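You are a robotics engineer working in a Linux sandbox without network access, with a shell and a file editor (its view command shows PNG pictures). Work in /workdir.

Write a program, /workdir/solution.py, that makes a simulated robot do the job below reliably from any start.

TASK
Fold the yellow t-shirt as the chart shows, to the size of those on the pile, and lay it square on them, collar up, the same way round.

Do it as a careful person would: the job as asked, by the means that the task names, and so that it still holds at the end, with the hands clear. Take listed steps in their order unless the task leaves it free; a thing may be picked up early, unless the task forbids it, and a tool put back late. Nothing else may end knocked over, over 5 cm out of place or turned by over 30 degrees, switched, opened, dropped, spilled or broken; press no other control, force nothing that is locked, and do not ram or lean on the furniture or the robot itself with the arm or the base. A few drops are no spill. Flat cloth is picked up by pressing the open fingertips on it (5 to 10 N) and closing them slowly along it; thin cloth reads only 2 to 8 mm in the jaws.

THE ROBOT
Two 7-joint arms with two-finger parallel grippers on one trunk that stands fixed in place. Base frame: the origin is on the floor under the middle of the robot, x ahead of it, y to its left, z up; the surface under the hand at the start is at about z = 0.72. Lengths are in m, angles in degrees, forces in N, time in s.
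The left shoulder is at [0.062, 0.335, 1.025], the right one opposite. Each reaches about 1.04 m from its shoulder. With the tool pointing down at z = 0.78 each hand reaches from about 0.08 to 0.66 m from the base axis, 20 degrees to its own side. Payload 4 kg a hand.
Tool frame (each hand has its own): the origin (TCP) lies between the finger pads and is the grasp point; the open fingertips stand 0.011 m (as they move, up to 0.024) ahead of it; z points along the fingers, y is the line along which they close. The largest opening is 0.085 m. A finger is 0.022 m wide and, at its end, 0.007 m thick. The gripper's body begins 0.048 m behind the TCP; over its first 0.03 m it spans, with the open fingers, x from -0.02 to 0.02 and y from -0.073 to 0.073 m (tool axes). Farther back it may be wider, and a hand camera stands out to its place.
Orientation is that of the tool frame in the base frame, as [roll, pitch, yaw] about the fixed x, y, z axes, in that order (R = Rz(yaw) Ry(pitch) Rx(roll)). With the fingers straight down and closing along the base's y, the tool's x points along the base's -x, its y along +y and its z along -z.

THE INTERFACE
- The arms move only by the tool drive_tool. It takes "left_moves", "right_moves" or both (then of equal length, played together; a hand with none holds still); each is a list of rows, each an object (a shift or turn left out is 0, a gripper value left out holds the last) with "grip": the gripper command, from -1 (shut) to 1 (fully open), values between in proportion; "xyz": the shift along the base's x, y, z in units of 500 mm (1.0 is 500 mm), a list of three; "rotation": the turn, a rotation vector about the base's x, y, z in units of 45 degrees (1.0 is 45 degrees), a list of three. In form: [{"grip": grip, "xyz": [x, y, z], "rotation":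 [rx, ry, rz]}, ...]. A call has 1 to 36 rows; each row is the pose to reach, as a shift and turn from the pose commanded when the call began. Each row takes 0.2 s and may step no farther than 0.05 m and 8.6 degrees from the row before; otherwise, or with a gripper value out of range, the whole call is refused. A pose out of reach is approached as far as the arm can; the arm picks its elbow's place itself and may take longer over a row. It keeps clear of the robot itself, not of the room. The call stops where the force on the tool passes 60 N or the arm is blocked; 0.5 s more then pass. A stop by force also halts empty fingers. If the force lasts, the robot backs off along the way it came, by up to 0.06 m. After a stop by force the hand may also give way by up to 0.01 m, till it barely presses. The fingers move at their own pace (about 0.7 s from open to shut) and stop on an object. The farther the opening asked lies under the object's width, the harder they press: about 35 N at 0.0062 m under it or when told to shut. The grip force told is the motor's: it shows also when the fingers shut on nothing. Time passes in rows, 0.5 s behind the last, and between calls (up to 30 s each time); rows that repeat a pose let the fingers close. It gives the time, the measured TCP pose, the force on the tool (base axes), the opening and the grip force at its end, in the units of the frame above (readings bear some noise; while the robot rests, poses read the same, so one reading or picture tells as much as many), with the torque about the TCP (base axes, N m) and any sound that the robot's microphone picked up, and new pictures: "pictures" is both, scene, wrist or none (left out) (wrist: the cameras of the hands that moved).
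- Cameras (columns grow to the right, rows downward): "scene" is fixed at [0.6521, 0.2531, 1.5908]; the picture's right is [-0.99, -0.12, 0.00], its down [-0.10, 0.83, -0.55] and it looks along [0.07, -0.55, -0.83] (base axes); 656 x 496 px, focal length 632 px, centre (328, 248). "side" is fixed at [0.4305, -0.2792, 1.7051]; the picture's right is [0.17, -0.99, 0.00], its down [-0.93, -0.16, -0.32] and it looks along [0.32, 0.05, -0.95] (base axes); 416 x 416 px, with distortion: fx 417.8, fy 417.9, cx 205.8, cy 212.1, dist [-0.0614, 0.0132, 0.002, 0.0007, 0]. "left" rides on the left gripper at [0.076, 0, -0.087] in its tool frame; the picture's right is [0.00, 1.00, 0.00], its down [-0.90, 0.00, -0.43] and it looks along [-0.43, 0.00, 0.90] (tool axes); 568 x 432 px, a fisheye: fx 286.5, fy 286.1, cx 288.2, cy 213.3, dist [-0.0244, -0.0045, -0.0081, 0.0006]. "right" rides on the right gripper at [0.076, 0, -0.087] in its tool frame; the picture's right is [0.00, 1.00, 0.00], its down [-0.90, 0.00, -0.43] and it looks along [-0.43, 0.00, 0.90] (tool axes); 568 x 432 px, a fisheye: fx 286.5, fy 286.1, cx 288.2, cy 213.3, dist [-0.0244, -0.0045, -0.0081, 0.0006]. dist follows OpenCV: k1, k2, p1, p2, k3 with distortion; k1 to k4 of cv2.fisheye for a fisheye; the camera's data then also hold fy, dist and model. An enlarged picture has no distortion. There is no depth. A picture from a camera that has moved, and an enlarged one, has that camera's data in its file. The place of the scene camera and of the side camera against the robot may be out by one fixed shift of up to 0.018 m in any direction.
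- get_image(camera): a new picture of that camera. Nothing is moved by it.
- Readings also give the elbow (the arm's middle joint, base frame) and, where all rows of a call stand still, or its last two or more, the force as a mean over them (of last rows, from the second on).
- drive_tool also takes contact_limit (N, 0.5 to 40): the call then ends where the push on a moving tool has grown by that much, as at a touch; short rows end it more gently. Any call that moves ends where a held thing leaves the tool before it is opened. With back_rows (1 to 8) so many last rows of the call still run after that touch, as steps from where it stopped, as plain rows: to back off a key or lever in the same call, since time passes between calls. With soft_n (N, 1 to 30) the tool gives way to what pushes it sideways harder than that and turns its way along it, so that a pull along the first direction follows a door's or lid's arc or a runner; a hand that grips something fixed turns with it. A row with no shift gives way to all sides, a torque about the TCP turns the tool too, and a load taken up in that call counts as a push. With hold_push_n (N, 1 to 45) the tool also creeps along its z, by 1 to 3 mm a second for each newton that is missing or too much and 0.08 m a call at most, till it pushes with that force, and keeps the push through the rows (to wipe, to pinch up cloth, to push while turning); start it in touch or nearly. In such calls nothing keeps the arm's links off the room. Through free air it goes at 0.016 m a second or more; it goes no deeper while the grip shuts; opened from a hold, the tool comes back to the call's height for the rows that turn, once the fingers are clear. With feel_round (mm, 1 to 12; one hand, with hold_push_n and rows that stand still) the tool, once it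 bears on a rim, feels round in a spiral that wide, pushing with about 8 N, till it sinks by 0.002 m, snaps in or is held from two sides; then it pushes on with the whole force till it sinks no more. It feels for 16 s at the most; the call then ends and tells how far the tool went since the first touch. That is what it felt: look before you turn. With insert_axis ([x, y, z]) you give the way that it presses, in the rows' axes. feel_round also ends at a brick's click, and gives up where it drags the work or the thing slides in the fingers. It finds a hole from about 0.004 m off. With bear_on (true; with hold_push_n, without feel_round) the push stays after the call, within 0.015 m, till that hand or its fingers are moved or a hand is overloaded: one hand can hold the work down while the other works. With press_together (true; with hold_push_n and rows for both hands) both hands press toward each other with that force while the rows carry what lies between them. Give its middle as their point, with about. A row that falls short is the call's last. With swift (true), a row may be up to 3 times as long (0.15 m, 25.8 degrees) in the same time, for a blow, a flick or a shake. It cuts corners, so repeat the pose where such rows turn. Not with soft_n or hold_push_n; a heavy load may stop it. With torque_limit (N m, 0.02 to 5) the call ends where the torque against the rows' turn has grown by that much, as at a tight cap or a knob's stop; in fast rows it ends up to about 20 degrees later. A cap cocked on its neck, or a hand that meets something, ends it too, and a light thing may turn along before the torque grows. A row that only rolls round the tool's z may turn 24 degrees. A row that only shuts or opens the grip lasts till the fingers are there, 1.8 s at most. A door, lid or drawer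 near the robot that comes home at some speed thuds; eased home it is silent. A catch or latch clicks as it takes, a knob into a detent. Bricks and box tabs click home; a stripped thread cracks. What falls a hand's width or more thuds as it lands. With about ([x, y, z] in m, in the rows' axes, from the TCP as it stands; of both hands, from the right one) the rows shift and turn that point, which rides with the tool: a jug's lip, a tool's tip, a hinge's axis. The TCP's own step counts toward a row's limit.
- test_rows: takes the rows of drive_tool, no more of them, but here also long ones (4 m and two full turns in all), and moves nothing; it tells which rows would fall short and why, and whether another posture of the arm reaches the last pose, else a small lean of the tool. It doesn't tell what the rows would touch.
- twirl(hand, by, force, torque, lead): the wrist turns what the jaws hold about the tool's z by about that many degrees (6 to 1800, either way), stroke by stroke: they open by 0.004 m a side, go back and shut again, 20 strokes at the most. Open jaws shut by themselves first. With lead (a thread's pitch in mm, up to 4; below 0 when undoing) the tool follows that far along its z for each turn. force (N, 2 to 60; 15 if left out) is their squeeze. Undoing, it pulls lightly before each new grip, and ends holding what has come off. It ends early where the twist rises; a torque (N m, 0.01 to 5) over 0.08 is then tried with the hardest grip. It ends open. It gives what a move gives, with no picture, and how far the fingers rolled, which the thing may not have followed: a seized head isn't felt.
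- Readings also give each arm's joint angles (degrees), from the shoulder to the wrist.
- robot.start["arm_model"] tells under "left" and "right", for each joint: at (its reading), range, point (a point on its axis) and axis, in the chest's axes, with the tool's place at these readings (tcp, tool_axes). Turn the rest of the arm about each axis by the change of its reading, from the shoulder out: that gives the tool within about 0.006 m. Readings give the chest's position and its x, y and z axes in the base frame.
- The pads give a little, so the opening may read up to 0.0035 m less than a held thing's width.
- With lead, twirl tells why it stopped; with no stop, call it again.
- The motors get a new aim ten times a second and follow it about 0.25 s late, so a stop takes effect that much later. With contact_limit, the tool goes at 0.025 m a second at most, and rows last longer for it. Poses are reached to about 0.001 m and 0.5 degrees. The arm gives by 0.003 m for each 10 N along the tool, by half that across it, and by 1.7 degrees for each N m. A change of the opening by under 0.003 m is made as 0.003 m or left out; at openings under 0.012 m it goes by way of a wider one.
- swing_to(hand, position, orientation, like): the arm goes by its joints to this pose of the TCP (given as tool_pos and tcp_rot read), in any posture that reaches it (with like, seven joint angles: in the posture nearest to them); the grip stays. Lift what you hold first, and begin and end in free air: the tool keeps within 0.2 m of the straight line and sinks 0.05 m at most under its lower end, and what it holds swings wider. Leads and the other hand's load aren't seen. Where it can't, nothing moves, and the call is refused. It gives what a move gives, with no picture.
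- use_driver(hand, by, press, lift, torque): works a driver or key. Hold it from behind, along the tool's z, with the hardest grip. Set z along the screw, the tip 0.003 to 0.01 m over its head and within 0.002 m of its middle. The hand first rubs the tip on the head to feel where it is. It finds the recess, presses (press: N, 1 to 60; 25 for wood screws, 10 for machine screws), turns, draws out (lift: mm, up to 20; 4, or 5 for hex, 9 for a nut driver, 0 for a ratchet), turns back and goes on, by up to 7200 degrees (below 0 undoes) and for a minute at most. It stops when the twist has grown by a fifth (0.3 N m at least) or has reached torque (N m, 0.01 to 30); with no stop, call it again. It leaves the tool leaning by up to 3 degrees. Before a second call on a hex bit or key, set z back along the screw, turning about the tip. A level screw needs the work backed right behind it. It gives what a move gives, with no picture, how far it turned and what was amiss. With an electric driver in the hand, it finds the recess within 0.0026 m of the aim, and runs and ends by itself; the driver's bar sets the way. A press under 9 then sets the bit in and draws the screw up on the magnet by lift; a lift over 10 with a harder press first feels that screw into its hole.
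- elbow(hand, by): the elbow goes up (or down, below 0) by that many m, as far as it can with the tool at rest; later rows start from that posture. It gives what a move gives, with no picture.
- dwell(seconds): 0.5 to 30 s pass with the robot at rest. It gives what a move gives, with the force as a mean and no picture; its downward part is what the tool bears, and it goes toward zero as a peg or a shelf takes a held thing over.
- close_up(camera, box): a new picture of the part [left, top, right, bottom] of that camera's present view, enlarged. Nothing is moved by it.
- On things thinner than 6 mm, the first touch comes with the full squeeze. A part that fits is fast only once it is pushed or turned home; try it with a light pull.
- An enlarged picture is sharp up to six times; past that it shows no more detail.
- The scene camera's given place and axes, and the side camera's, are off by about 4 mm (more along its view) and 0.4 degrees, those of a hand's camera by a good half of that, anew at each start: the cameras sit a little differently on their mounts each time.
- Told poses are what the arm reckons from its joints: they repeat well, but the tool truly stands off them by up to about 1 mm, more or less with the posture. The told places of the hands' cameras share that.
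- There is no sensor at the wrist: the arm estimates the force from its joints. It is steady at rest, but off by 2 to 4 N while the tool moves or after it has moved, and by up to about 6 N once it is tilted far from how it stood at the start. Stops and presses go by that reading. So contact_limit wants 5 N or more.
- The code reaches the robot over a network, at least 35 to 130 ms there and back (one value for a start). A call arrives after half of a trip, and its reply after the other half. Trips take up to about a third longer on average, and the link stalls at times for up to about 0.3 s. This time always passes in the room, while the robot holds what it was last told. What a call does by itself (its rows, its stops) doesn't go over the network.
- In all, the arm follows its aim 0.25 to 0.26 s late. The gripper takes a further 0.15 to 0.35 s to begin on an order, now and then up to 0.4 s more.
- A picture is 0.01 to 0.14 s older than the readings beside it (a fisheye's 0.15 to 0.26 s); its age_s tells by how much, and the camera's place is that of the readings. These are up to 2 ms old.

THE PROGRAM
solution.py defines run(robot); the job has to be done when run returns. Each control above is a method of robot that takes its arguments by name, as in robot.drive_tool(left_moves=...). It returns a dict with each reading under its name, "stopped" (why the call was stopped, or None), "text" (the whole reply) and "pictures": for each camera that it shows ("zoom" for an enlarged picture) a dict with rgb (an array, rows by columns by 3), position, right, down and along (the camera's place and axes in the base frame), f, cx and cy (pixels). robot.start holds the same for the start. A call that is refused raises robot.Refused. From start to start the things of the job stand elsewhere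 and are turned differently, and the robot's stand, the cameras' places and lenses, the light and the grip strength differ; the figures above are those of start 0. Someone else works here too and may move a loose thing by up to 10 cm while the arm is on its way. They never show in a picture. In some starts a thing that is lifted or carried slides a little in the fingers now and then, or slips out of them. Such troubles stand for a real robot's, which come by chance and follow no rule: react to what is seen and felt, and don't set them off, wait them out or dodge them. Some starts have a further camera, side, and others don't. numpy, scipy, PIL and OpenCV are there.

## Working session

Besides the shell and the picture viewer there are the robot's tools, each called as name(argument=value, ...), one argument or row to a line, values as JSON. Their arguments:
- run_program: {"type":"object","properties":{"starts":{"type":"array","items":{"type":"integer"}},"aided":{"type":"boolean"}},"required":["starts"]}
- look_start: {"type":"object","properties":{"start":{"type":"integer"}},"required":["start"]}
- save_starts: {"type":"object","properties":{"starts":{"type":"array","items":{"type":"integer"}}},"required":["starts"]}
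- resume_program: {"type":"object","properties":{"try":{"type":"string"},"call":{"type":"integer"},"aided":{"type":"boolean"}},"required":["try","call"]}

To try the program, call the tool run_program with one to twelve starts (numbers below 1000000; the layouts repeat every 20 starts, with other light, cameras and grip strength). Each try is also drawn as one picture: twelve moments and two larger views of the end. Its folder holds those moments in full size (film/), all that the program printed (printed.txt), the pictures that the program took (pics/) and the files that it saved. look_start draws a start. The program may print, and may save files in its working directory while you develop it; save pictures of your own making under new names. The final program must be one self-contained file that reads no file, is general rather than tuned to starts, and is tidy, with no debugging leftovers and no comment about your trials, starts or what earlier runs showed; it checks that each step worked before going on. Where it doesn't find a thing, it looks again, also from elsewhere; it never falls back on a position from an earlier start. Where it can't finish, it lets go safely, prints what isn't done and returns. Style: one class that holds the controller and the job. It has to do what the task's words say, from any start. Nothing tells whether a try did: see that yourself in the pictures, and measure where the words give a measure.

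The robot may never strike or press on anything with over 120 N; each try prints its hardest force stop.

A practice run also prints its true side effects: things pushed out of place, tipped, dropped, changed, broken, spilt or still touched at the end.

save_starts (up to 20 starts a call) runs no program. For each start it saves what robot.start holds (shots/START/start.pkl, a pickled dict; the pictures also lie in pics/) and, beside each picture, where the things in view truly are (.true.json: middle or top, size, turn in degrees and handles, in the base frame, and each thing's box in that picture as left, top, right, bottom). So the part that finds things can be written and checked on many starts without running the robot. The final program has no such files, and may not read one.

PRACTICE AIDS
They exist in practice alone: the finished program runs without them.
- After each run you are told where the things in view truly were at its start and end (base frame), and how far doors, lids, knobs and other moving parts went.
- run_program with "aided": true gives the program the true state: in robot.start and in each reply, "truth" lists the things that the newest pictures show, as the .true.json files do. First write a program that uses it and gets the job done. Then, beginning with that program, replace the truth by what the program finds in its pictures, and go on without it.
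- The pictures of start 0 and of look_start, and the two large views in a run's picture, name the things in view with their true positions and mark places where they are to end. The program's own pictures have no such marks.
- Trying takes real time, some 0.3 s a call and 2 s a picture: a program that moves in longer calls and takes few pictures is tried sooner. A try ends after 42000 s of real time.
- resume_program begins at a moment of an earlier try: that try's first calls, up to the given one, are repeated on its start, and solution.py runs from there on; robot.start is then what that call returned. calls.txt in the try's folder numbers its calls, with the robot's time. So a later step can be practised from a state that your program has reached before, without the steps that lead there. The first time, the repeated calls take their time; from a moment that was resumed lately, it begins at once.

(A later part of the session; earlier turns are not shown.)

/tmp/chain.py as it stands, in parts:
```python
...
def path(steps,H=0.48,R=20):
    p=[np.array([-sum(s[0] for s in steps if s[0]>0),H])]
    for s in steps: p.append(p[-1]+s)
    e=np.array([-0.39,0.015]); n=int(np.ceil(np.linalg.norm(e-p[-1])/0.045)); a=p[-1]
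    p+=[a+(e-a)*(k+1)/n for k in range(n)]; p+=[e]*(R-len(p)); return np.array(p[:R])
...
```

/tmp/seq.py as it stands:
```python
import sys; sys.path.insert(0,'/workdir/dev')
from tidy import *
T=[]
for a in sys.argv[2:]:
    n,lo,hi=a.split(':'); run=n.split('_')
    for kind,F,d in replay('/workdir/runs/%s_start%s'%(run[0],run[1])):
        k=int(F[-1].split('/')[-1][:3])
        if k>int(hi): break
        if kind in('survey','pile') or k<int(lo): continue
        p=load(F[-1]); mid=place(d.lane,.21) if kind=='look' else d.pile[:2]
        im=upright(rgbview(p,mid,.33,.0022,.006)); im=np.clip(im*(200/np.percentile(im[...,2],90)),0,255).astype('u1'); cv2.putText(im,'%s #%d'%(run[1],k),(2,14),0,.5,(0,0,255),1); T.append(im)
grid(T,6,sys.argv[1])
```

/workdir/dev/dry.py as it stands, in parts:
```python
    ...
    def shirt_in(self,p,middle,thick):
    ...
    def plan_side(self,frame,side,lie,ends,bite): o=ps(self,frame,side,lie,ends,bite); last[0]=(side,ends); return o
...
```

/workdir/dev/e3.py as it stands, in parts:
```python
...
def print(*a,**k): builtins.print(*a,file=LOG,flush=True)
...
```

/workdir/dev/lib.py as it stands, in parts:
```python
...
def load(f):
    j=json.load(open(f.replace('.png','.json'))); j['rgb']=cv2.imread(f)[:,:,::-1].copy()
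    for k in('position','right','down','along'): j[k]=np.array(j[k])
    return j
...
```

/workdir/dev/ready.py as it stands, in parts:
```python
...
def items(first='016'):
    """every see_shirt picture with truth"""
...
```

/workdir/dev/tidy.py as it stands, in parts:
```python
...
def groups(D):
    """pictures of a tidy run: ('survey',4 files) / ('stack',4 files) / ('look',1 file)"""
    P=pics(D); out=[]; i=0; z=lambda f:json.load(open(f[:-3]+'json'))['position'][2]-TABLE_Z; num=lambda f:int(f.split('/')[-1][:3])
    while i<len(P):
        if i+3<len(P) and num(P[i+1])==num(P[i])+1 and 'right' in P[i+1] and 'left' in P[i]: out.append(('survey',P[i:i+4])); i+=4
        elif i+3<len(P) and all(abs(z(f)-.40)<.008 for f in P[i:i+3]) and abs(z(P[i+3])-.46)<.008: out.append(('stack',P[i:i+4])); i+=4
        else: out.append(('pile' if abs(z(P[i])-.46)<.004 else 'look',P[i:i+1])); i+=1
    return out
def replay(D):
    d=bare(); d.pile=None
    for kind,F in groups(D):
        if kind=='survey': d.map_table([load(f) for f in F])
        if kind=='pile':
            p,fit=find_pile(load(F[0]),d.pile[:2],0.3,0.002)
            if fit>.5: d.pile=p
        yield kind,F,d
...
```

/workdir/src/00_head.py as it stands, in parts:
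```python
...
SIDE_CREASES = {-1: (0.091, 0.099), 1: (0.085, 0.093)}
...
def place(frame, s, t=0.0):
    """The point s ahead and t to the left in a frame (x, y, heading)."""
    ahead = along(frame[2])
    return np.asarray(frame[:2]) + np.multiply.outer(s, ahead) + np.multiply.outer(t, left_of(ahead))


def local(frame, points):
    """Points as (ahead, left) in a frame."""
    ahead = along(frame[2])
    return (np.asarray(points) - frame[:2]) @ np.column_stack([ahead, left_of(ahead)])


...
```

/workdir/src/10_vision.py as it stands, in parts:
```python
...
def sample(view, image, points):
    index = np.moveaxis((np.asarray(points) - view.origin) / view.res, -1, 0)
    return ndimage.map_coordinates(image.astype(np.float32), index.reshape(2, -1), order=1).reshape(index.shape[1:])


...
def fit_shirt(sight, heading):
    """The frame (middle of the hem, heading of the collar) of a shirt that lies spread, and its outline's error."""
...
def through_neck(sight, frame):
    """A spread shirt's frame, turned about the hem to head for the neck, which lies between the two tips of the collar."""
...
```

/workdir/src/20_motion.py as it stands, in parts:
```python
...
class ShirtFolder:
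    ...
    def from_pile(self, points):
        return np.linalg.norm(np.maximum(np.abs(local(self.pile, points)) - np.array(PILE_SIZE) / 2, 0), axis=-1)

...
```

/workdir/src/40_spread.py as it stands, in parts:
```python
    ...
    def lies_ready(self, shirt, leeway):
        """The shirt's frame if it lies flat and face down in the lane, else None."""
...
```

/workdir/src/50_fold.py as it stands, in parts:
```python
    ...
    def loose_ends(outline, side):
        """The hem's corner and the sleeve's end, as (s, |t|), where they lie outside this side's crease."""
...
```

View /tmp/a.png

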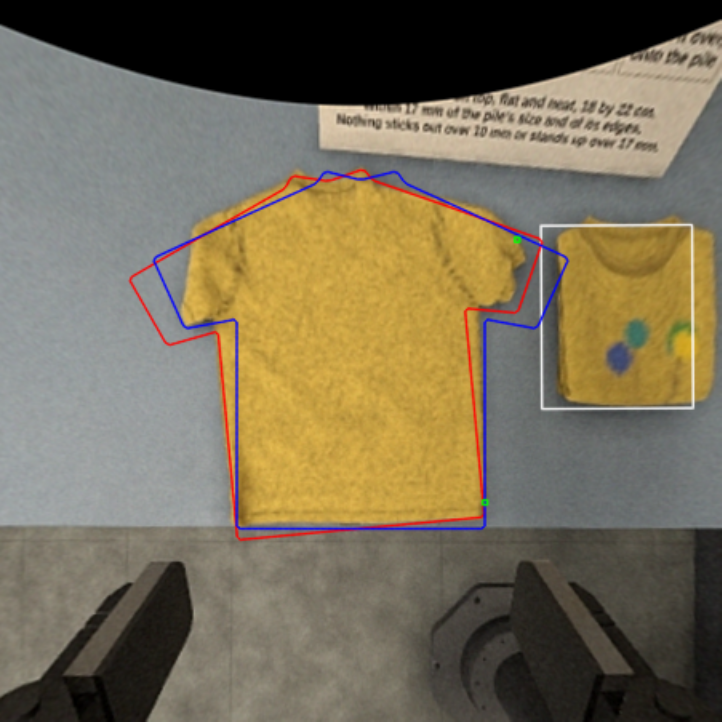

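View /tmp/b.png

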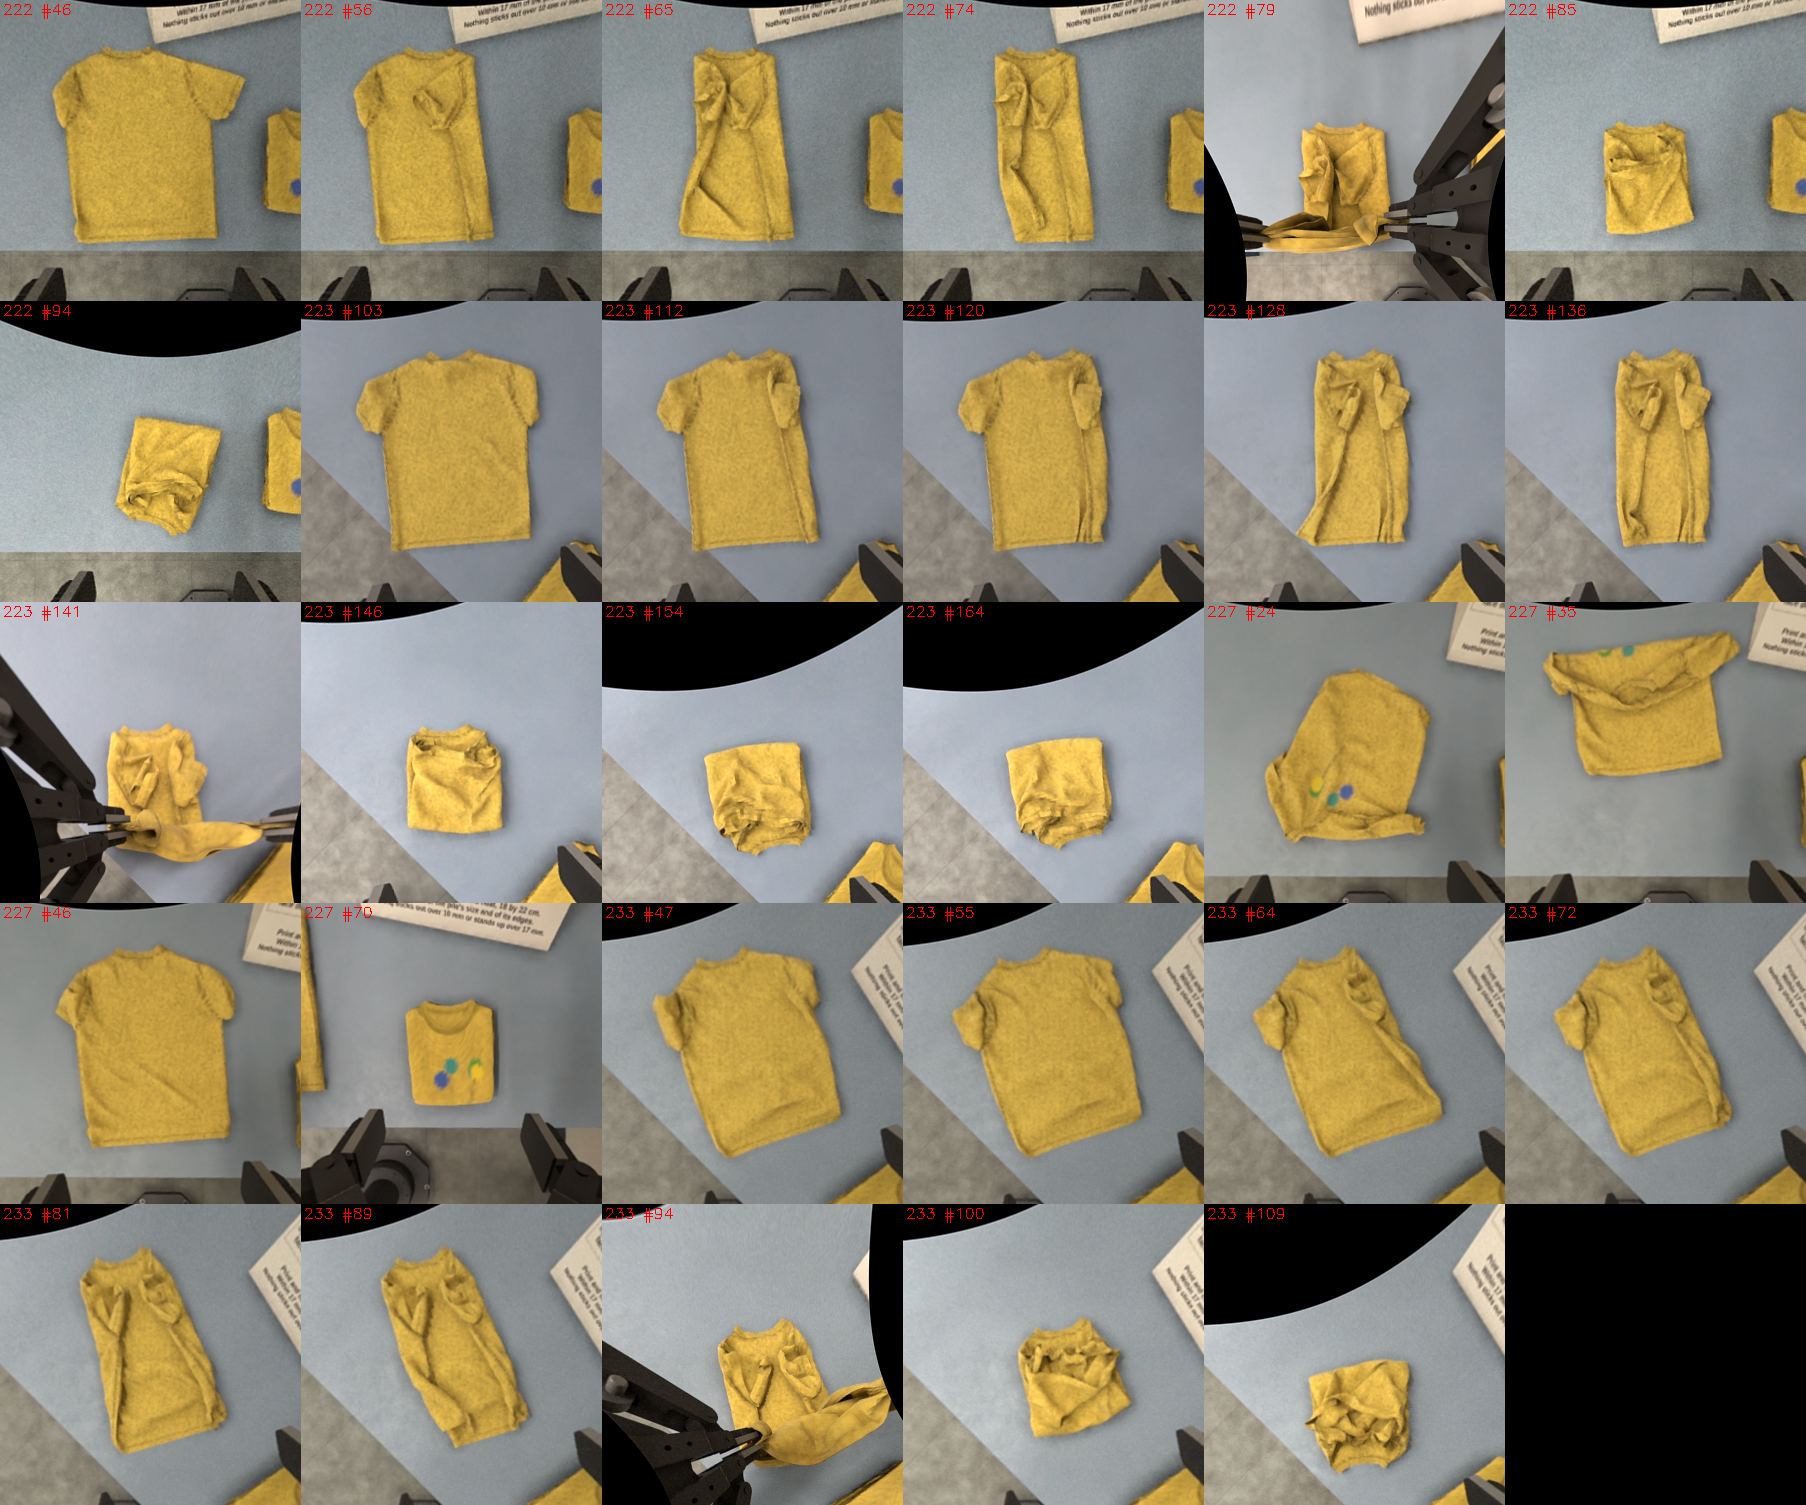

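```bash
cd /workdir; sed -n '38,75p' runs/023_start227/calls.txt | tr '\n' ';'; echo; python3 /tmp/seq.py /tmp/b.png 023_227:46:240; cat > /tmp/f227.py <<'E'
import sys; sys.path.insert(0,'/workdir/dev')
from tidy import *
for kind,F,d in replay('/workdir/runs/023_start227'):
    k=int(F[0].split('/')[-1][:3]); print(kind,k,np.round(json.load(open(F[-1][:-3]+'json'))['position'],3))
    if kind!='look' or k not in (46,) and not 70<k<95: continue
    p=load(F[0]); mid=place(d.lane,.21); sh=d.shirt_in(p,mid,0.004); fr=d.lies_ready(sh,0)
    if fr is None: print(F[0][-12:],'not ready',fit_shirt(sh,d.lane[2])); continue
    fr=through_neck(sh,fr); ends=d.loose_ends(local(fr,sh.points),-1)
    print(F[0][-12:],'lane',d.lane,'pile',d.pile,'frame',fr,'ends',np.round(ends,3),'from pile',[round(float(d.from_pile(place(fr,s,-t))),3) for s,t in ends],'room',[round(float(sample(*d.room,place(fr,s,-t))),3) for s,t in ends])
    for share in (ends,ends[-1:]):
        for bite in (.022,.03,.04):
            try: g,w=d.plan_side(fr,-1,SIDE_CREASES[-1],share,bite); print(len(share),bite,{h:(round(q[0].facing),q[0].slant.round()) for h,q in g.items()})
            except OutOfReach as e: print(len(share),bite,e)
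E
python3 /tmp/f227.py
```

```text
38 108.4 s drive_tool;39 110.0 s drive_tool;40 111.2 s drive_tool;41 113.6 s drive_tool;42 117.8 s drive_tool;43 118.8 s dwell;44 118.9 s get_image;45 120.5 s drive_tool;46 121.6 s dwell;47 121.6 s get_image;48 124.0 s drive_tool;49 125.1 s dwell;50 125.2 s get_image;51 127.3 s drive_tool;52 128.4 s dwell;53 128.5 s get_image;54 130.9 s swing_to;55 133.9 s swing_to;56 134.0 s get_image;57 134.1 s get_image;58 135.4 s drive_tool;59 135.4 s get_image;60 135.5 s get_image;61 139.8 s drive_tool;62 140.9 s dwell;63 141.0 s get_image;64 145.8 s drive_tool;65 148.6 s drive_tool;66 153.2 s drive_tool;67 154.1 s drive_tool;68 161.2 s drive_tool;69 164.5 s drive_tool;70 165.6 s dwell;71 165.7 s get_image;72 169.6 s drive_tool;73 172.0 s drive_tool;74 175.6 s drive_tool;75 177.4 s drive_tool;
survey 5 [ 0.621 -0.179  1.219]
look 13 [0.544 0.026 1.169]
look 24 [0.615 0.048 1.26 ]
look 35 [0.614 0.047 1.259]
look 46 [0.615 0.046 1.258]
046_left.png lane [0.545 0.04  4.   ] pile [ 0.647 -0.348  2.952] frame [0.546 0.031 6.162] ends [[0.028 0.157]
 [0.346 0.19 ]] from pile [0.133, 0.199] room [0.377, 0.075]
2 0.022 {'right': (6, array([36.,  4.])), 'left': (6, array([34.,  4.]))}
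2 0.03 {'right': (6, array([36.,  4.])), 'left': (6, array([34.,  4.]))}
2 0.04 {'right': (6, array([36.,  4.])), 'left': (6, array([34.,  4.]))}
1 0.022 {'right': (6, array([36.,  4.]))}
1 0.03 {'right': (6, array([36.,  4.]))}
1 0.04 {'right': (6, array([36.,  4.]))}
stack 59 [ 0.587 -0.346  1.18 ]
survey 73 [ 0.619 -0.18   1.221]
look 81 [0.652 0.07  1.169]
081_left.png not ready (array([ 0.552,  0.002, 20.518]), 0.02660765206905874)
look 92 [0.625 0.086 1.258]
092_left.png not ready (array([  0.36 ,   0.139, -15.249]), 0.0558345738786593)
look 102 [0.626 0.087 1.259]
look 112 [0.625 0.086 1.258]
look 122 [0.624 0.086 1.258]
look 131 [0.623 0.085 1.259]
look 141 [0.625 0.086 1.258]
look 150 [0.623 0.086 1.26 ]
look 160 [0.623 0.086 1.258]
look 169 [0.624 0.086 1.259]
look 179 [0.623 0.085 1.259]
look 188 [0.624 0.086 1.259]
look 198 [0.624 0.085 1.259]
look 206 [0.623 0.085 1.26 ]
look 213 [0.625 0.084 1.259]
look 218 [0.569 0.035 1.006]
look 223 [0.625 0.086 1.258]
look 231 [ 0.534 -0.04   1.169]
pile 234 [ 0.588 -0.344  1.179]
stack 243 [ 0.587 -0.346  1.181]
stack 263 [ 0.587 -0.347  1.182]
```

View /tmp/b.png

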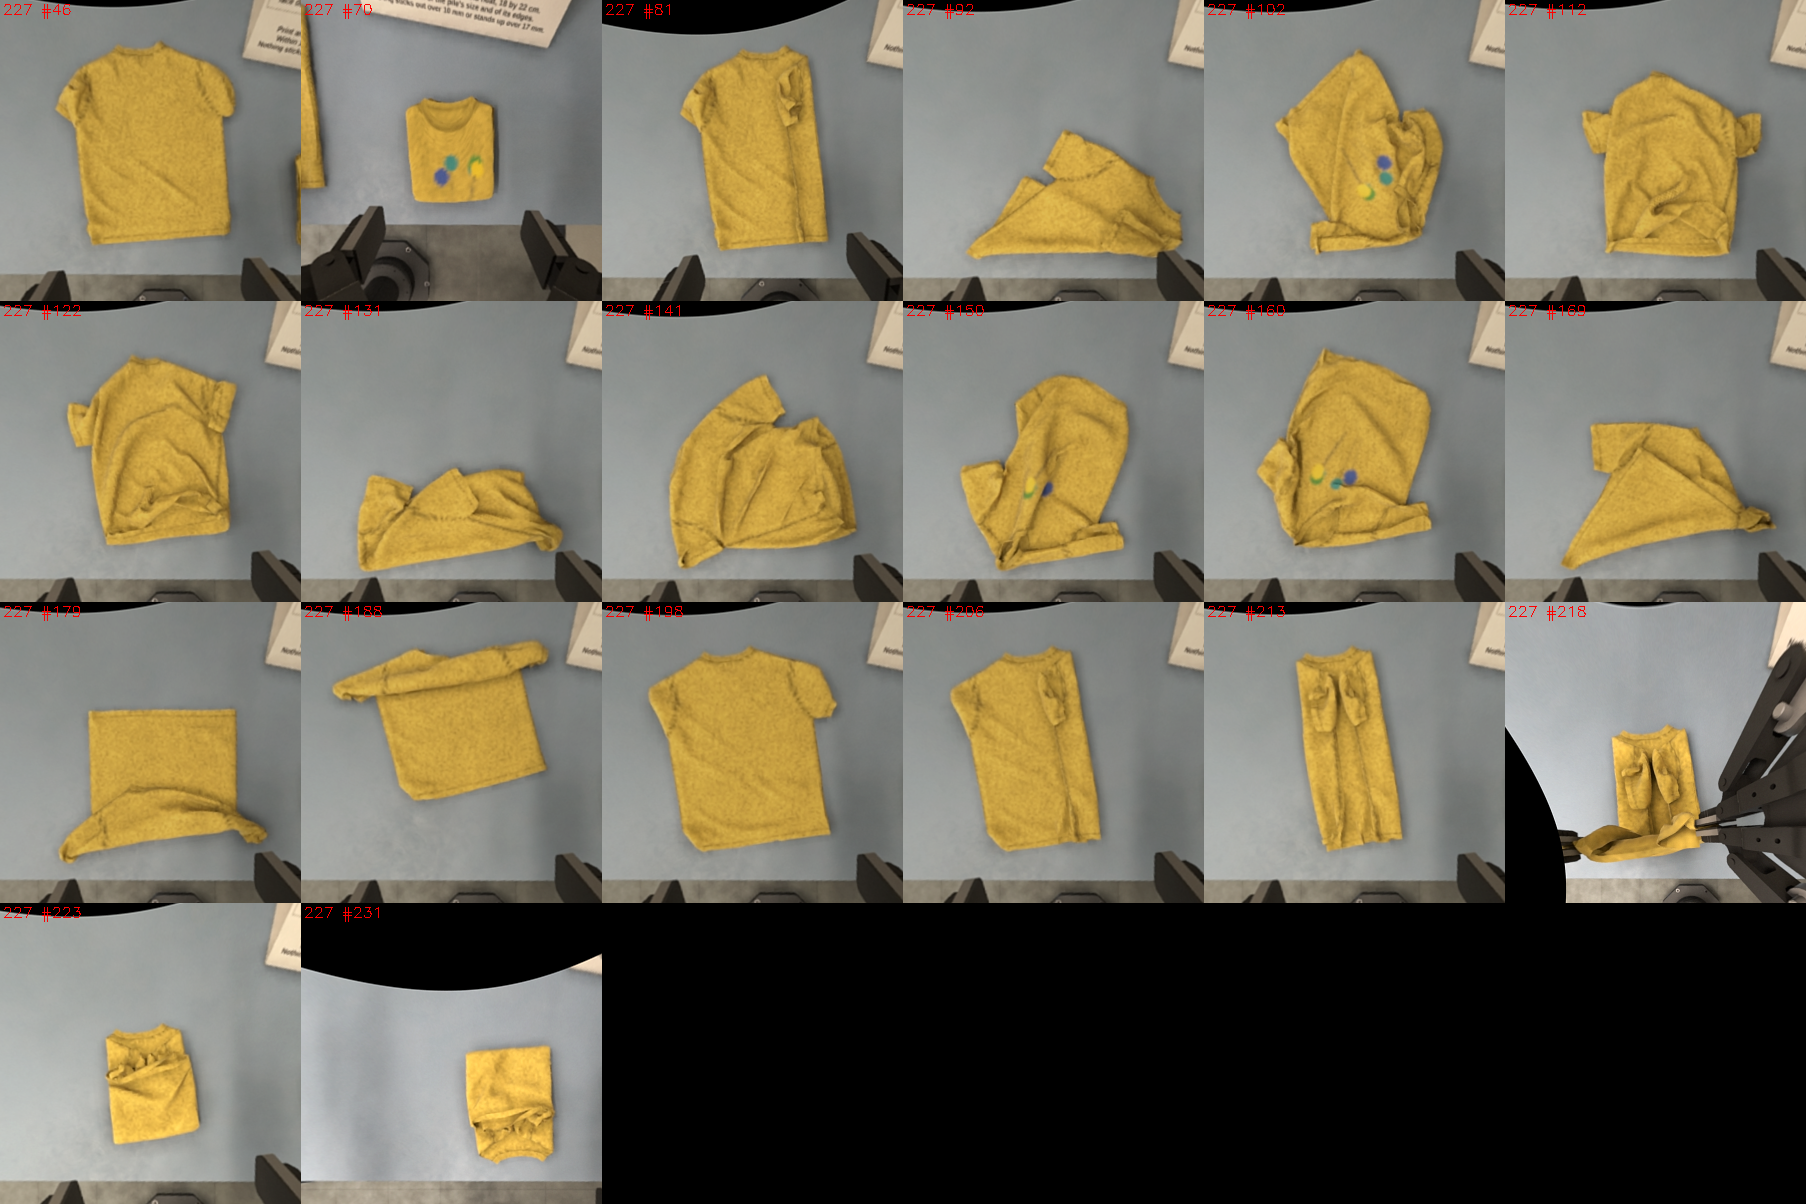

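```bash
cd /workdir; sed -n '28,46p' runs/023_start227/calls.txt; ls runs/023_start227 runs/023_start227/film; ls runs/023_start227/pics | grep png | head -14 | tr '\n' ' '; grep -h '!!' runs/02[012]_start*/log.txt | cut -c1-330 | sed 's/\[.*\] //' | sort | uniq -c | sort -rn | head -30; cat dev/stub.py
```

```text
28 79.1 s drive_tool
29 82.6 s drive_tool
30 84.7 s drive_tool
31 91.9 s drive_tool
32 95.2 s drive_tool
33 96.3 s dwell
34 96.3 s get_image
35 100.7 s drive_tool
36 103.3 s drive_tool
37 106.3 s drive_tool
38 108.4 s drive_tool
39 110.0 s drive_tool
40 111.2 s drive_tool
41 113.6 s drive_tool
42 117.8 s drive_tool
43 118.8 s dwell
44 118.9 s get_image
45 120.5 s drive_tool
46 121.6 s dwell
runs/023_start227:
calls.txt
film
film.png
pics
printed.txt
solution.py

runs/023_start227/film:
00_0s.png
01_28s.png
02_59s.png
03_92s.png
04_120s.png
05_154s.png
06_185s.png
07_236s.png
08_294s.png
09_375s.png
10_470s.png
11_570s.png
000_left.png 000_right.png 000_scene.png 000_side.png 005_left.png 006_right.png 008_left.png 009_right.png 013_left.png 024_left.png 035_left.png 046_left.png 059_right.png 063_right.png       9   !! stopped in row 2 (left hand): the held thing left the tool; the commanded pose is now the measured one
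      3   !! stopped in row 2 (right hand): the held thing left the tool; the commanded pose is now the measured one
      1   !! stopped in row 2 (right hand): the held thing l
      1   !! right joints allow a turn about the tool's z of: [80.0, -280.0]
      1   !! right joints allow a turn about the tool's z of: [30.0, -270.0]
      1   !! right joints allow a turn about the tool's z of: [230.0, -150.0]
      1   !! right joints allow a turn about the tool's z of: [220.0, -150.0]
      1   !! right joints allow a turn about the tool's z of: [110.0, -150.0]
      1   !! right joints allow a turn about the tool's z of: [100.0, -10.0]
      1   !! None | right hand out of reach, approached as far as the arm can: row 2 (row 2: the arm would meet the other arm; short by 0.027 m and 0.0 degrees) right joints allow a turn about the tool's z of: [100.0, -280.0]
      1   !! None | left hand out of reach, approached as far as the arm can: row 2 (row 2: the arm would meet the other arm; short by 0.038 m and 2.0 degrees) left joints allow a turn about the tool's z of: [0.0, -10.0]
      1   !! None | left hand out of reach, approached as far as the arm can: row 2 (row 2: the arm would meet the other arm; short by 0.027 m and 2.0 degrees) left joints allow a turn about the tool's z of: [0.0, -70.0]
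      1   !! None | left hand out of reach, approached as far as the arm can: row 2 (row 2: the arm would meet the other arm; short by 0.024 m and 2.0 degrees) left joints allow a turn about the tool's z of: [160.0, 0.0]
import sys,os,pickle,numpy as np,math,json,glob,cv2
sys.path.insert(0,'/workdir/dev')
from kin import *
def loadpic(f):
    j=json.load(open(f.replace('.png','.json'))); j['rgb']=cv2.imread(f)[:,:,::-1].copy()
    for k in('position','right','down','along'): j[k]=np.array(j[k])
    return j
class Stub:
    """kinematics by min-norm IK; pictures replayed from a list"""
    class Refused(Exception): pass
    def __init__(s,n,pics):
        s.start=pickle.load(open(f'/workdir/shots/{n%20}/start.pkl','rb')); s.o=dict(s.start); s.pics=list(pics); s.arm={h:Arm(h) for h in('left','right')}
        s.q={h:np.array(s.o[h+'_joint angles']) for h in s.arm}; s.cmd={h:(np.array(s.o[h+'_tool_pos']),Rot.from_euler('xyz',s.o[h+'_tcp_rot'],degrees=True)) for h in s.arm}
        s.emin=9; s.gap=9; s.notes=[]; s.lim=0; s.shut={h:0 for h in s.arm}
    def read(s,h):
        p,R=s.cmd[h]; s.o[h+'_tool_pos']=p.round(4).tolist(); s.o[h+'_tcp_rot']=R.as_euler('xyz',degrees=True).round(2).tolist()
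        s.o[h+'_joint angles']=s.q[h].round(1).tolist(); s.o[h+'_elbow']=s.arm[h].fk(s.q[h])[2][3].tolist()
    def watch(s):
        C={}
        for h in s.arm:
            x,X,P,_=s.arm[h].fk(s.q[h]); t=np.linspace(0,1,8)[:,None]; z=X[:,2]
            pts=[P[1]+(P[3]-P[1])*t,P[3]+(P[5]-P[3])*t,P[5]+(x-z*0.06-P[5])*t,x+z*0.02-z*0.08*t,[x+X@[0.076,0,-0.087]]]
            C[h]=(np.vstack(pts),np.r_[[0.055]*24,np.linspace(0.012,0.045,8),0.025])
            if h=='right': s.emin=min(s.emin,P[3][1],P[5][1])
        g=(np.linalg.norm(C['left'][0][:,None]-C['right'][0],axis=2)-C['left'][1][:,None]-C['right'][1]).min()
        if g<s.gap: s.gap=g; s.gap_at=s.o['clock']
    def drive_tool(s,**a):
        hs=[h for h in s.arm if h+'_moves' in a]; n=len(a[hs[0]+'_moves']); base=dict(s.cmd); assert 1<=n<=36
        for i in range(n):
            for h in hs:
                r=a[h+'_moves'][i]; q=base[h][0]+np.array(r['xyz'])*0.5; Q=Rot.from_rotvec(np.array(r['rotation'])*math.pi/4)*base[h][1]; lp,lr=s.cmd[h]
                k=3 if a.get('swift') else 1
                assert np.linalg.norm(q-lp)<=0.05*k and np.degrees((lr.inv()*Q).magnitude())<=8.6*k,(np.linalg.norm(q-lp),np.degrees((lr.inv()*Q).magnitude())); assert -1<=r['grip']<=1
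                s.q[h]=s.arm[h].line(s.q[h],q,Q.as_matrix(),n=1,it=12); s.cmd[h]=(q,Q); x=s.arm[h].fk(s.q[h])[0]
                if np.linalg.norm(x-q)>0.004: s.notes.append('short %s t=%.0f %s'%(h,s.o['clock'],s.q[h].round()))
                s.o[h+'_grip_width']=max(0.006,(r['grip']+1)*0.0425)
            s.o['clock']+=0.2; s.watch()
        for h in hs: s.read(h)
        s.o['clock']+=0.6; s.o['stopped']=None; return dict(s.o)
    def swing_to(s,hand,position,orientation,like):
        R=Rot.from_euler('xyz',orientation,degrees=True); s.q[hand]=s.arm[hand].line(np.array(like,float),np.array(position),R.as_matrix()); s.cmd[hand]=(np.array(position),R); s.read(hand); s.o['clock']+=3; return dict(s.o)
    def get_image(s,camera):
        f=s.pics.pop(0) if len(s.pics)>1 else s.pics[0]; return dict(pictures={camera:loadpic(f)},truth=[])
    def dwell(s,seconds): s.o["clock"]+=seconds; s.o["stopped"]=None; return dict(s.o)
    def close_up(s,**k): return dict(pictures={'zoom':loadpic(s.pics[0])},truth=[])
def play(n,pics,fn='run'):
    os.makedirs(f'/tmp/x_start{n}',exist_ok=True); os.chdir(f'/tmp/x_start{n}'); g={}
    exec(compile(open('/workdir/solution.py').read(),'solution.py','exec'),g); r=Stub(n,pics); g[fn](r)
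    print(n,'t %.0f emin %.2f gap %.3f at %.0f'%(r.o['clock'],r.emin,r.gap,r.gap_at),r.notes[:2],len(r.notes)); return r
```

```bash
cd /workdir; python3 - <<'E'
import glob
for D in sorted(glob.glob('runs/023_start*')):
    L=[l.split() for l in open(D+'/calls.txt') if l[0].isdigit()]; t=0; out=[]
    for l in L:
        d=float(l[1])-t; t=float(l[1]); out.append({'drive_tool':'%.1f'%d,'dwell':'','get_image':'|','swing_to':'S'}[l[3]])
    if D[-3:] in ('227','228','230','233','223'): print(D[-3:],' '.join(x for x in out if x))
E
grep -h -B1 -A1 '!!' runs/02[012]_start*/log.txt runs/01[789]_start*/log.txt | grep -v '^--' | cut -c1-260 | grep -B1 '!!' | grep -v '^--' | awk '/!!/{print prev " :: " substr($0,index($0,"]")+1,130)} {prev=$1}' | sort | uniq -c | sort -rn | head -40
```

```text
223 S S | | 1.2 | | 3.5 | 4.2 3.3 3.3 2.1 6.4 4.0 | 4.4 2.9 3.6 3.0 7.8 4.5 | 5.2 2.9 3.5 2.1 7.8 4.6 | 5.3 2.9 3.4 2.2 7.8 4.5 | 5.0 2.9 3.4 2.0 9.4 4.6 | 4.5 2.3 4.4 2.0 10.2 4.4 S | 6.2 3.2 4.1 2.0 7.8 4.7 | 4.2 2.4 4.1 2.1 10.2 4.5 | 4.2 3.4 2.9 2.5 4.2 S | 3.6 2.6 2.1 2.7 2.5 | 4.5 2.5 2.2 1.9 2.8 | 2.8 2.6 2.2 2.5 2.6 | 5.4 2.7 4.6 | 2.4 1.9 4.9 | 2.6 3.0 5.2 1.0 5.4 | 2.0 | 4.1 3.1 2.3 4.4 | 5.4 4.3 6.4 2.8 2.2 4.8 | 2.3 | 2.8 S | 1.3 | 3.1 4.2 3.1 7.9 2.3 3.4 | 1.6 | 2.3 | 2.1 | S S | | 1.2 | | 4.5 | 5.0 2.4 3.6 4.4 6.6 4.3 | 5.2 3.2 4.1 2.2 7.2 3.8 | 4.6 2.4 1.7 4.4 | 4.4 3.0 3.6 2.6 7.8 4.5 | 4.8 2.3 3.4 2.2 8.2 4.5 | 5.2 2.4 4.3 3.1 6.7 4.6 | 3.9 3.7 7.9 8.5 1.5 2.8 | 5.1 2.3 3.6 1.5 6.6 3.6 | 4.3 2.9 1.6 4.5 | 5.0 3.3 3.7 3.7 7.3 4.3 | 5.2 2.6 2.3 4.7 | 5.2 2.3 1.6 4.0 | 4.6 2.9 1.7 4.6 | 5.2 2.9 4.1 3.5 7.4 3.7 | 1.6 3.2 | 1.6 | 2.5 S | 1.4 | S S | | 1.3 | | 3.9 | 6.1 2.4 4.5 2.1 7.8 4.7 | 4.3 2.4 3.4 2.1 7.5 3.8 | 3.6 2.6 2.2 1.8 3.8 | 3.7 2.6 2.2 1.8 2.3 | 3.7 2.6 2.3 1.8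 3.5 | 3.5 2.6 2.2 1.8 3.1 | 5.6 3.3 4.4 | 2.9 2.6 5.0 | 3.4 2.9 5.4 1.0 4.8 | 2.7 | 3.7 4.0 6.3 3.1 2.2 4.2 | 2.3 | 2.8 S | 2.1 | 8.3 1.0 1.5 0.8 4.8 1.5 4.7 | 2.3 | 2.4 | 2.2 |
227 S S | | 1.2 | | 4.5 | 4.3 2.8 4.2 2.3 6.7 3.4 | 3.8 2.4 4.3 2.8 7.1 3.0 | 4.0 2.4 3.5 2.1 7.2 3.3 | 4.4 2.6 3.0 2.1 1.6 1.2 2.4 4.2 | 1.6 | 2.4 | 2.1 | S S | | 1.3 | | 4.3 | 4.8 2.8 4.6 0.9 7.1 3.3 | 3.9 2.4 3.6 1.8 7.5 3.3 | 5.0 2.4 3.7 2.0 7.4 2.6 | 4.0 2.3 3.8 2.0 7.3 2.6 | 3.8 2.9 4.7 1.1 7.0 2.6 | 3.4 2.4 3.6 2.9 6.8 2.5 | 4.2 2.9 4.2 1.7 6.7 3.4 | 4.1 2.3 3.8 2.0 8.1 2.6 | 4.6 2.3 4.2 1.0 7.2 3.3 | 4.3 2.3 3.6 1.9 7.5 3.4 S | 4.1 2.3 4.4 0.8 7.0 3.1 | 3.0 2.9 3.4 1.9 7.5 3.4 S | 4.4 2.6 2.4 2.0 3.7 | 4.3 2.6 3.1 1.7 4.0 | 4.8 2.8 4.3 | 2.1 2.6 4.1 | 4.0 3.1 6.7 1.1 3.6 | 3.0 | 4.6 3.6 5.6 3.0 2.2 3.3 | 2.4 | 2.3 | 1.4 | 6.3 0.9 1.5 0.8 2.5 0.9 0.8 4.3 | 2.5 | 1.7 | 1.4 |
228 S S | | 1.2 | | 4.6 | 4.0 2.9 4.3 2.1 7.0 3.4 | 3.8 2.9 3.6 2.6 7.7 3.7 | 3.4 2.4 4.1 2.2 7.1 3.3 S | 4.6 2.8 3.5 1.8 7.7 3.2 | 3.7 2.9 3.6 2.2 7.9 2.5 | 4.4 2.6 2.4 2.6 4.5 | 5.1 2.5 2.4 2.6 4.5 | 4.8 2.7 3.6 | 2.2 2.5 4.2 | 3.4 2.9 5.7 1.1 5.2 | 1.7 S | 4.4 3.9 5.1 3.2 2.4 4.5 | 2.4 | 2.4 | 2.1 |
230 S S | | 1.3 | | 3.9 | 3.3 3.1 3.8 2.0 6.9 3.3 | 3.7 2.4 3.6 2.8 7.7 3.1 | 3.2 3.2 3.4 1.7 7.2 3.4 | 4.4 2.6 2.2 2.6 3.6 | 5.0 2.5 2.3 2.5 3.9 | 5.3 3.3 3.6 | 2.3 1.8 3.5 | 3.0 2.9 6.5 1.1 4.0 | 1.7 | 4.0 3.0 5.8 2.9 2.2 4.2 | 2.4 | 2.4 | 2.1 | 6.6 0.9 1.6 0.7 5.1 0.7 4.1 | 2.6 | 1.5 | 1.4 |
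233 S S | | 1.2 | | 4.8 | 4.8 3.4 4.4 2.0 6.9 4.5 | 4.9 2.8 4.4 2.6 7.2 3.7 | 4.3 2.3 3.6 2.0 7.7 3.8 | 5.0 2.4 1.6 3.7 | 3.6 2.5 2.4 1.9 3.2 | 2.8 2.6 2.2 1.8 2.4 | 3.8 2.6 2.4 1.7 3.4 | 2.8 2.6 2.2 1.9 2.4 | 4.8 2.8 3.8 | 2.7 1.8 4.8 | 2.8 3.0 5.8 1.1 4.7 | 1.6 2.7 | 2.3 | 1.6 S | 1.4 S | S S | | 1.4 | | 3.7 | 4.2 2.9 3.6 2.1 7.0 4.5 | 6.1 3.1 3.8 1.7 7.6 4.2 | 4.7 2.4 3.7 1.8 7.6 4.6 | 5.3 2.9 3.4 3.7 7.1 4.5 S | 6.9 2.4 4.2 1.5 7.2 3.5 | 4.2 2.4 3.6 2.2 7.7 4.5 | 3.7 2.5 2.2 2.7 3.1 | 3.6 2.6 2.2 2.6 2.5 | 5.0 2.5 3.1 2.5 5.0 | 6.0 2.8 3.6 | 2.2 1.8 4.7 | 3.6 3.0 5.5 1.0 4.0 | 2.1 | 3.6 4.4 6.2 3.2 2.3 4.4 | 1.8 | 1.8 S | 1.4 | 7.2 0.9 1.4 0.8 5.2 0.7 4.4 | 2.3 | 2.5 | 2.1 |
      9 slide ::  stopped in row 2 (left hand): the held thing left the tool; the commanded pose is now the measured one | left joints allow a turn
      7 slide ::  stopped in row 2 (right hand): the held thing left the tool; the commanded pose is now the measured one | right joints allow a tu
      1 pinch ::  None | left joints allow a turn about the tool's z of: [280.0, -160.0] right joints allow a turn about the tool's z of: [230.0, -
      1 look_from ::  None | left hand out of reach, approached as far as the arm can: row 2 (row 2: the arm would meet the other arm; short by 0.038 m
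      1 look_from ::  None | left hand out of reach, approached as far as the arm can: row 2 (row 2: the arm would meet the other arm; short by 0.027 m
      1 look_from ::  None | left hand out of reach, approached as far as the arm can: row 1 (row 1: the arm would meet the other arm; short by 0.018 m
      1 look_from ::  None | left hand out of reach, approached as far as the arm can: row 1 (row 1: the arm would meet the other arm; short by 0.014 m
      1 look_from ::  None | left hand out of reach, approached as far as the arm can: row 1 (row 1: the arm would meet the other arm; short by 0.013 m
      1 let_go ::  None | right hand out of reach, approached as far as the arm can: row 5 (row 5: the arm would meet the other arm; short by 0.031 
      1 let_go ::  None | left joints allow a turn about the tool's z of: [280.0, -160.0] right joints allow a turn about the tool's z of: [220.0, -
      1 hold_up ::  stopped in row 2 (right hand): the held thing left the tool; the commanded pose is now the measured one | left joints allow a tur
      1 approach ::  None | right hand out of reach, approached as far as the arm can: row 2 (row 2: the arm would meet the other arm; short by 0.027 
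      1 approach ::  None | left hand out of reach, approached as far as the arm can: row 2 (row 2: the arm would meet the other arm; short by 0.024 m
      1 approach ::  None | left hand out of reach, approached as far as the arm can: row 12 (row 12: the arm would meet the other arm; short by 0.022
```

```bash
cd /workdir; cat > solution.py <<'E'
def run(robot):
    print(robot.start["stopped"])
    print(robot.start["text"][:2500])
E
```

```text
(no output)
```

resume_program(
  try="023_start227",
  call=40,
)

```text
start 227: the program ran to its end; ended at 111 s after 0 calls; force stops 0; side effects: none; picture: runs/024_start227/film.png
truly, at the start (base frame, m): yellow t-shirt middle [0.659, 0.033, 0.746], its own corners (two of the hem, then the upper outer ends) [[0.675, 0.024, 0.721], [0.651, 0.086, 0.721], [0.635, 0.125, 0.725], [0.712, -0.05, 0.721]], the middle of its top edge [0.676, 0.147, 0.721], 24% lying open; folded yellow t-shirt middle [0.645, -0.344, 0.751], turned -88.0 degrees; folded yellow t-shirt middle [0.656, -0.351, 0.73], turned -90.0 degrees
truly, at the end (base frame, m): yellow t-shirt middle [0.777, 0.075, 0.727], its own corners (two of the hem, then the upper outer ends) [[0.564, -0.007, 0.739], [0.55, 0.173, 0.728], [0.848, 0.229, 0.721], [0.856, 0.018, 0.755]], the middle of its top edge [0.977, 0.075, 0.722], 71% lying open; folded yellow t-shirt middle [0.645, -0.344, 0.751], turned -88.0 degrees; folded yellow t-shirt middle [0.656, -0.351, 0.73], turned -90.0 degrees; folding chart middle [1.011, -0.372, 0.853], turned -101.0 degrees
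stopped in row 1 (left hand): the arm was blocked (arm near the other arm); the commanded pose is now the measured one
clock: 111.2
left_tool_pos: [0.5602, 0.0033, 0.7741]
left_tcp_rot: [175.2, -38.6, 8.0]
left_ft_force: [1.3, 3.1, -1.9]
left_ft_torque: [-0.16, -0.04, -0.32]
left_grip_width: 0.0399
left_gripper_force: 0.1
left_joint angles: [71.8, 54.8, 38.7, 107.4, 11.7, -0.4, -72.0]
left_elbow: [0.174, 0.0031, 1.264]
right_tool_pos: [0.8734, 0.0561, 0.7757]
right_tcp_rot: [-178.9, -47.5, 5.7]
right_ft_force: [0.2, -1.0, 0.8]
right_ft_torque: [0.09, 0.12, 0.06]
right_grip_width: 0.0399
right_gripper_force: 0.0
right_joint angles: [37.6, 76.3, 21.1, 41.9, 9.5, 21.1, -41.8]
right_elbow: [0.388, -0.085, 1.1221]
left joints allow a turn about the tool's z of: [0.0, -190.0]
right joints allow a turn about the tool's z of: [0.0, -240.0]
chest position: [-0.0, -0.0001, 1.0249]
chest axes: [[1.0, 0.0, 0.0], [0.0, 1.0, 0.0], [0.0, 0.0, 1.0]]
stops so far: 3
stopped in row 1 (left hand): the arm was blocked (arm near the other arm); the commanded pose is now the measured one
```

```bash
cd /workdir; cp old/final23.py solution.py; ls -d runs/024*; cat runs/024*/printed.txt
```

```text
runs/024_start227
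stopped in row 1 (left hand): the arm was blocked (arm near the other arm); the commanded pose is now the measured one
clock: 111.2
left_tool_pos: [0.5602, 0.0033, 0.7741]
left_tcp_rot: [175.2, -38.6, 8.0]
left_ft_force: [1.3, 3.1, -1.9]
left_ft_torque: [-0.16, -0.04, -0.32]
left_grip_width: 0.0399
left_gripper_force: 0.1
left_joint angles: [71.8, 54.8, 38.7, 107.4, 11.7, -0.4, -72.0]
left_elbow: [0.174, 0.0031, 1.264]
right_tool_pos: [0.8734, 0.0561, 0.7757]
right_tcp_rot: [-178.9, -47.5, 5.7]
right_ft_force: [0.2, -1.0, 0.8]
right_ft_torque: [0.09, 0.12, 0.06]
right_grip_width: 0.0399
right_gripper_force: 0.0
right_joint angles: [37.6, 76.3, 21.1, 41.9, 9.5, 21.1, -41.8]
right_elbow: [0.388, -0.085, 1.1221]
left joints allow a turn about the tool's z of: [0.0, -190.0]
right joints allow a turn about the tool's z of: [0.0, -240.0]
chest position: [-0.0, -0.0001, 1.0249]
chest axes: [[1.0, 0.0, 0.0], [0.0, 1.0, 0.0], [0.0, 0.0, 1.0]]
stops so far: 3
stopped in row 1 (left hand): the arm was blocked (arm near the other arm); the commanded pose is now the measured one
```

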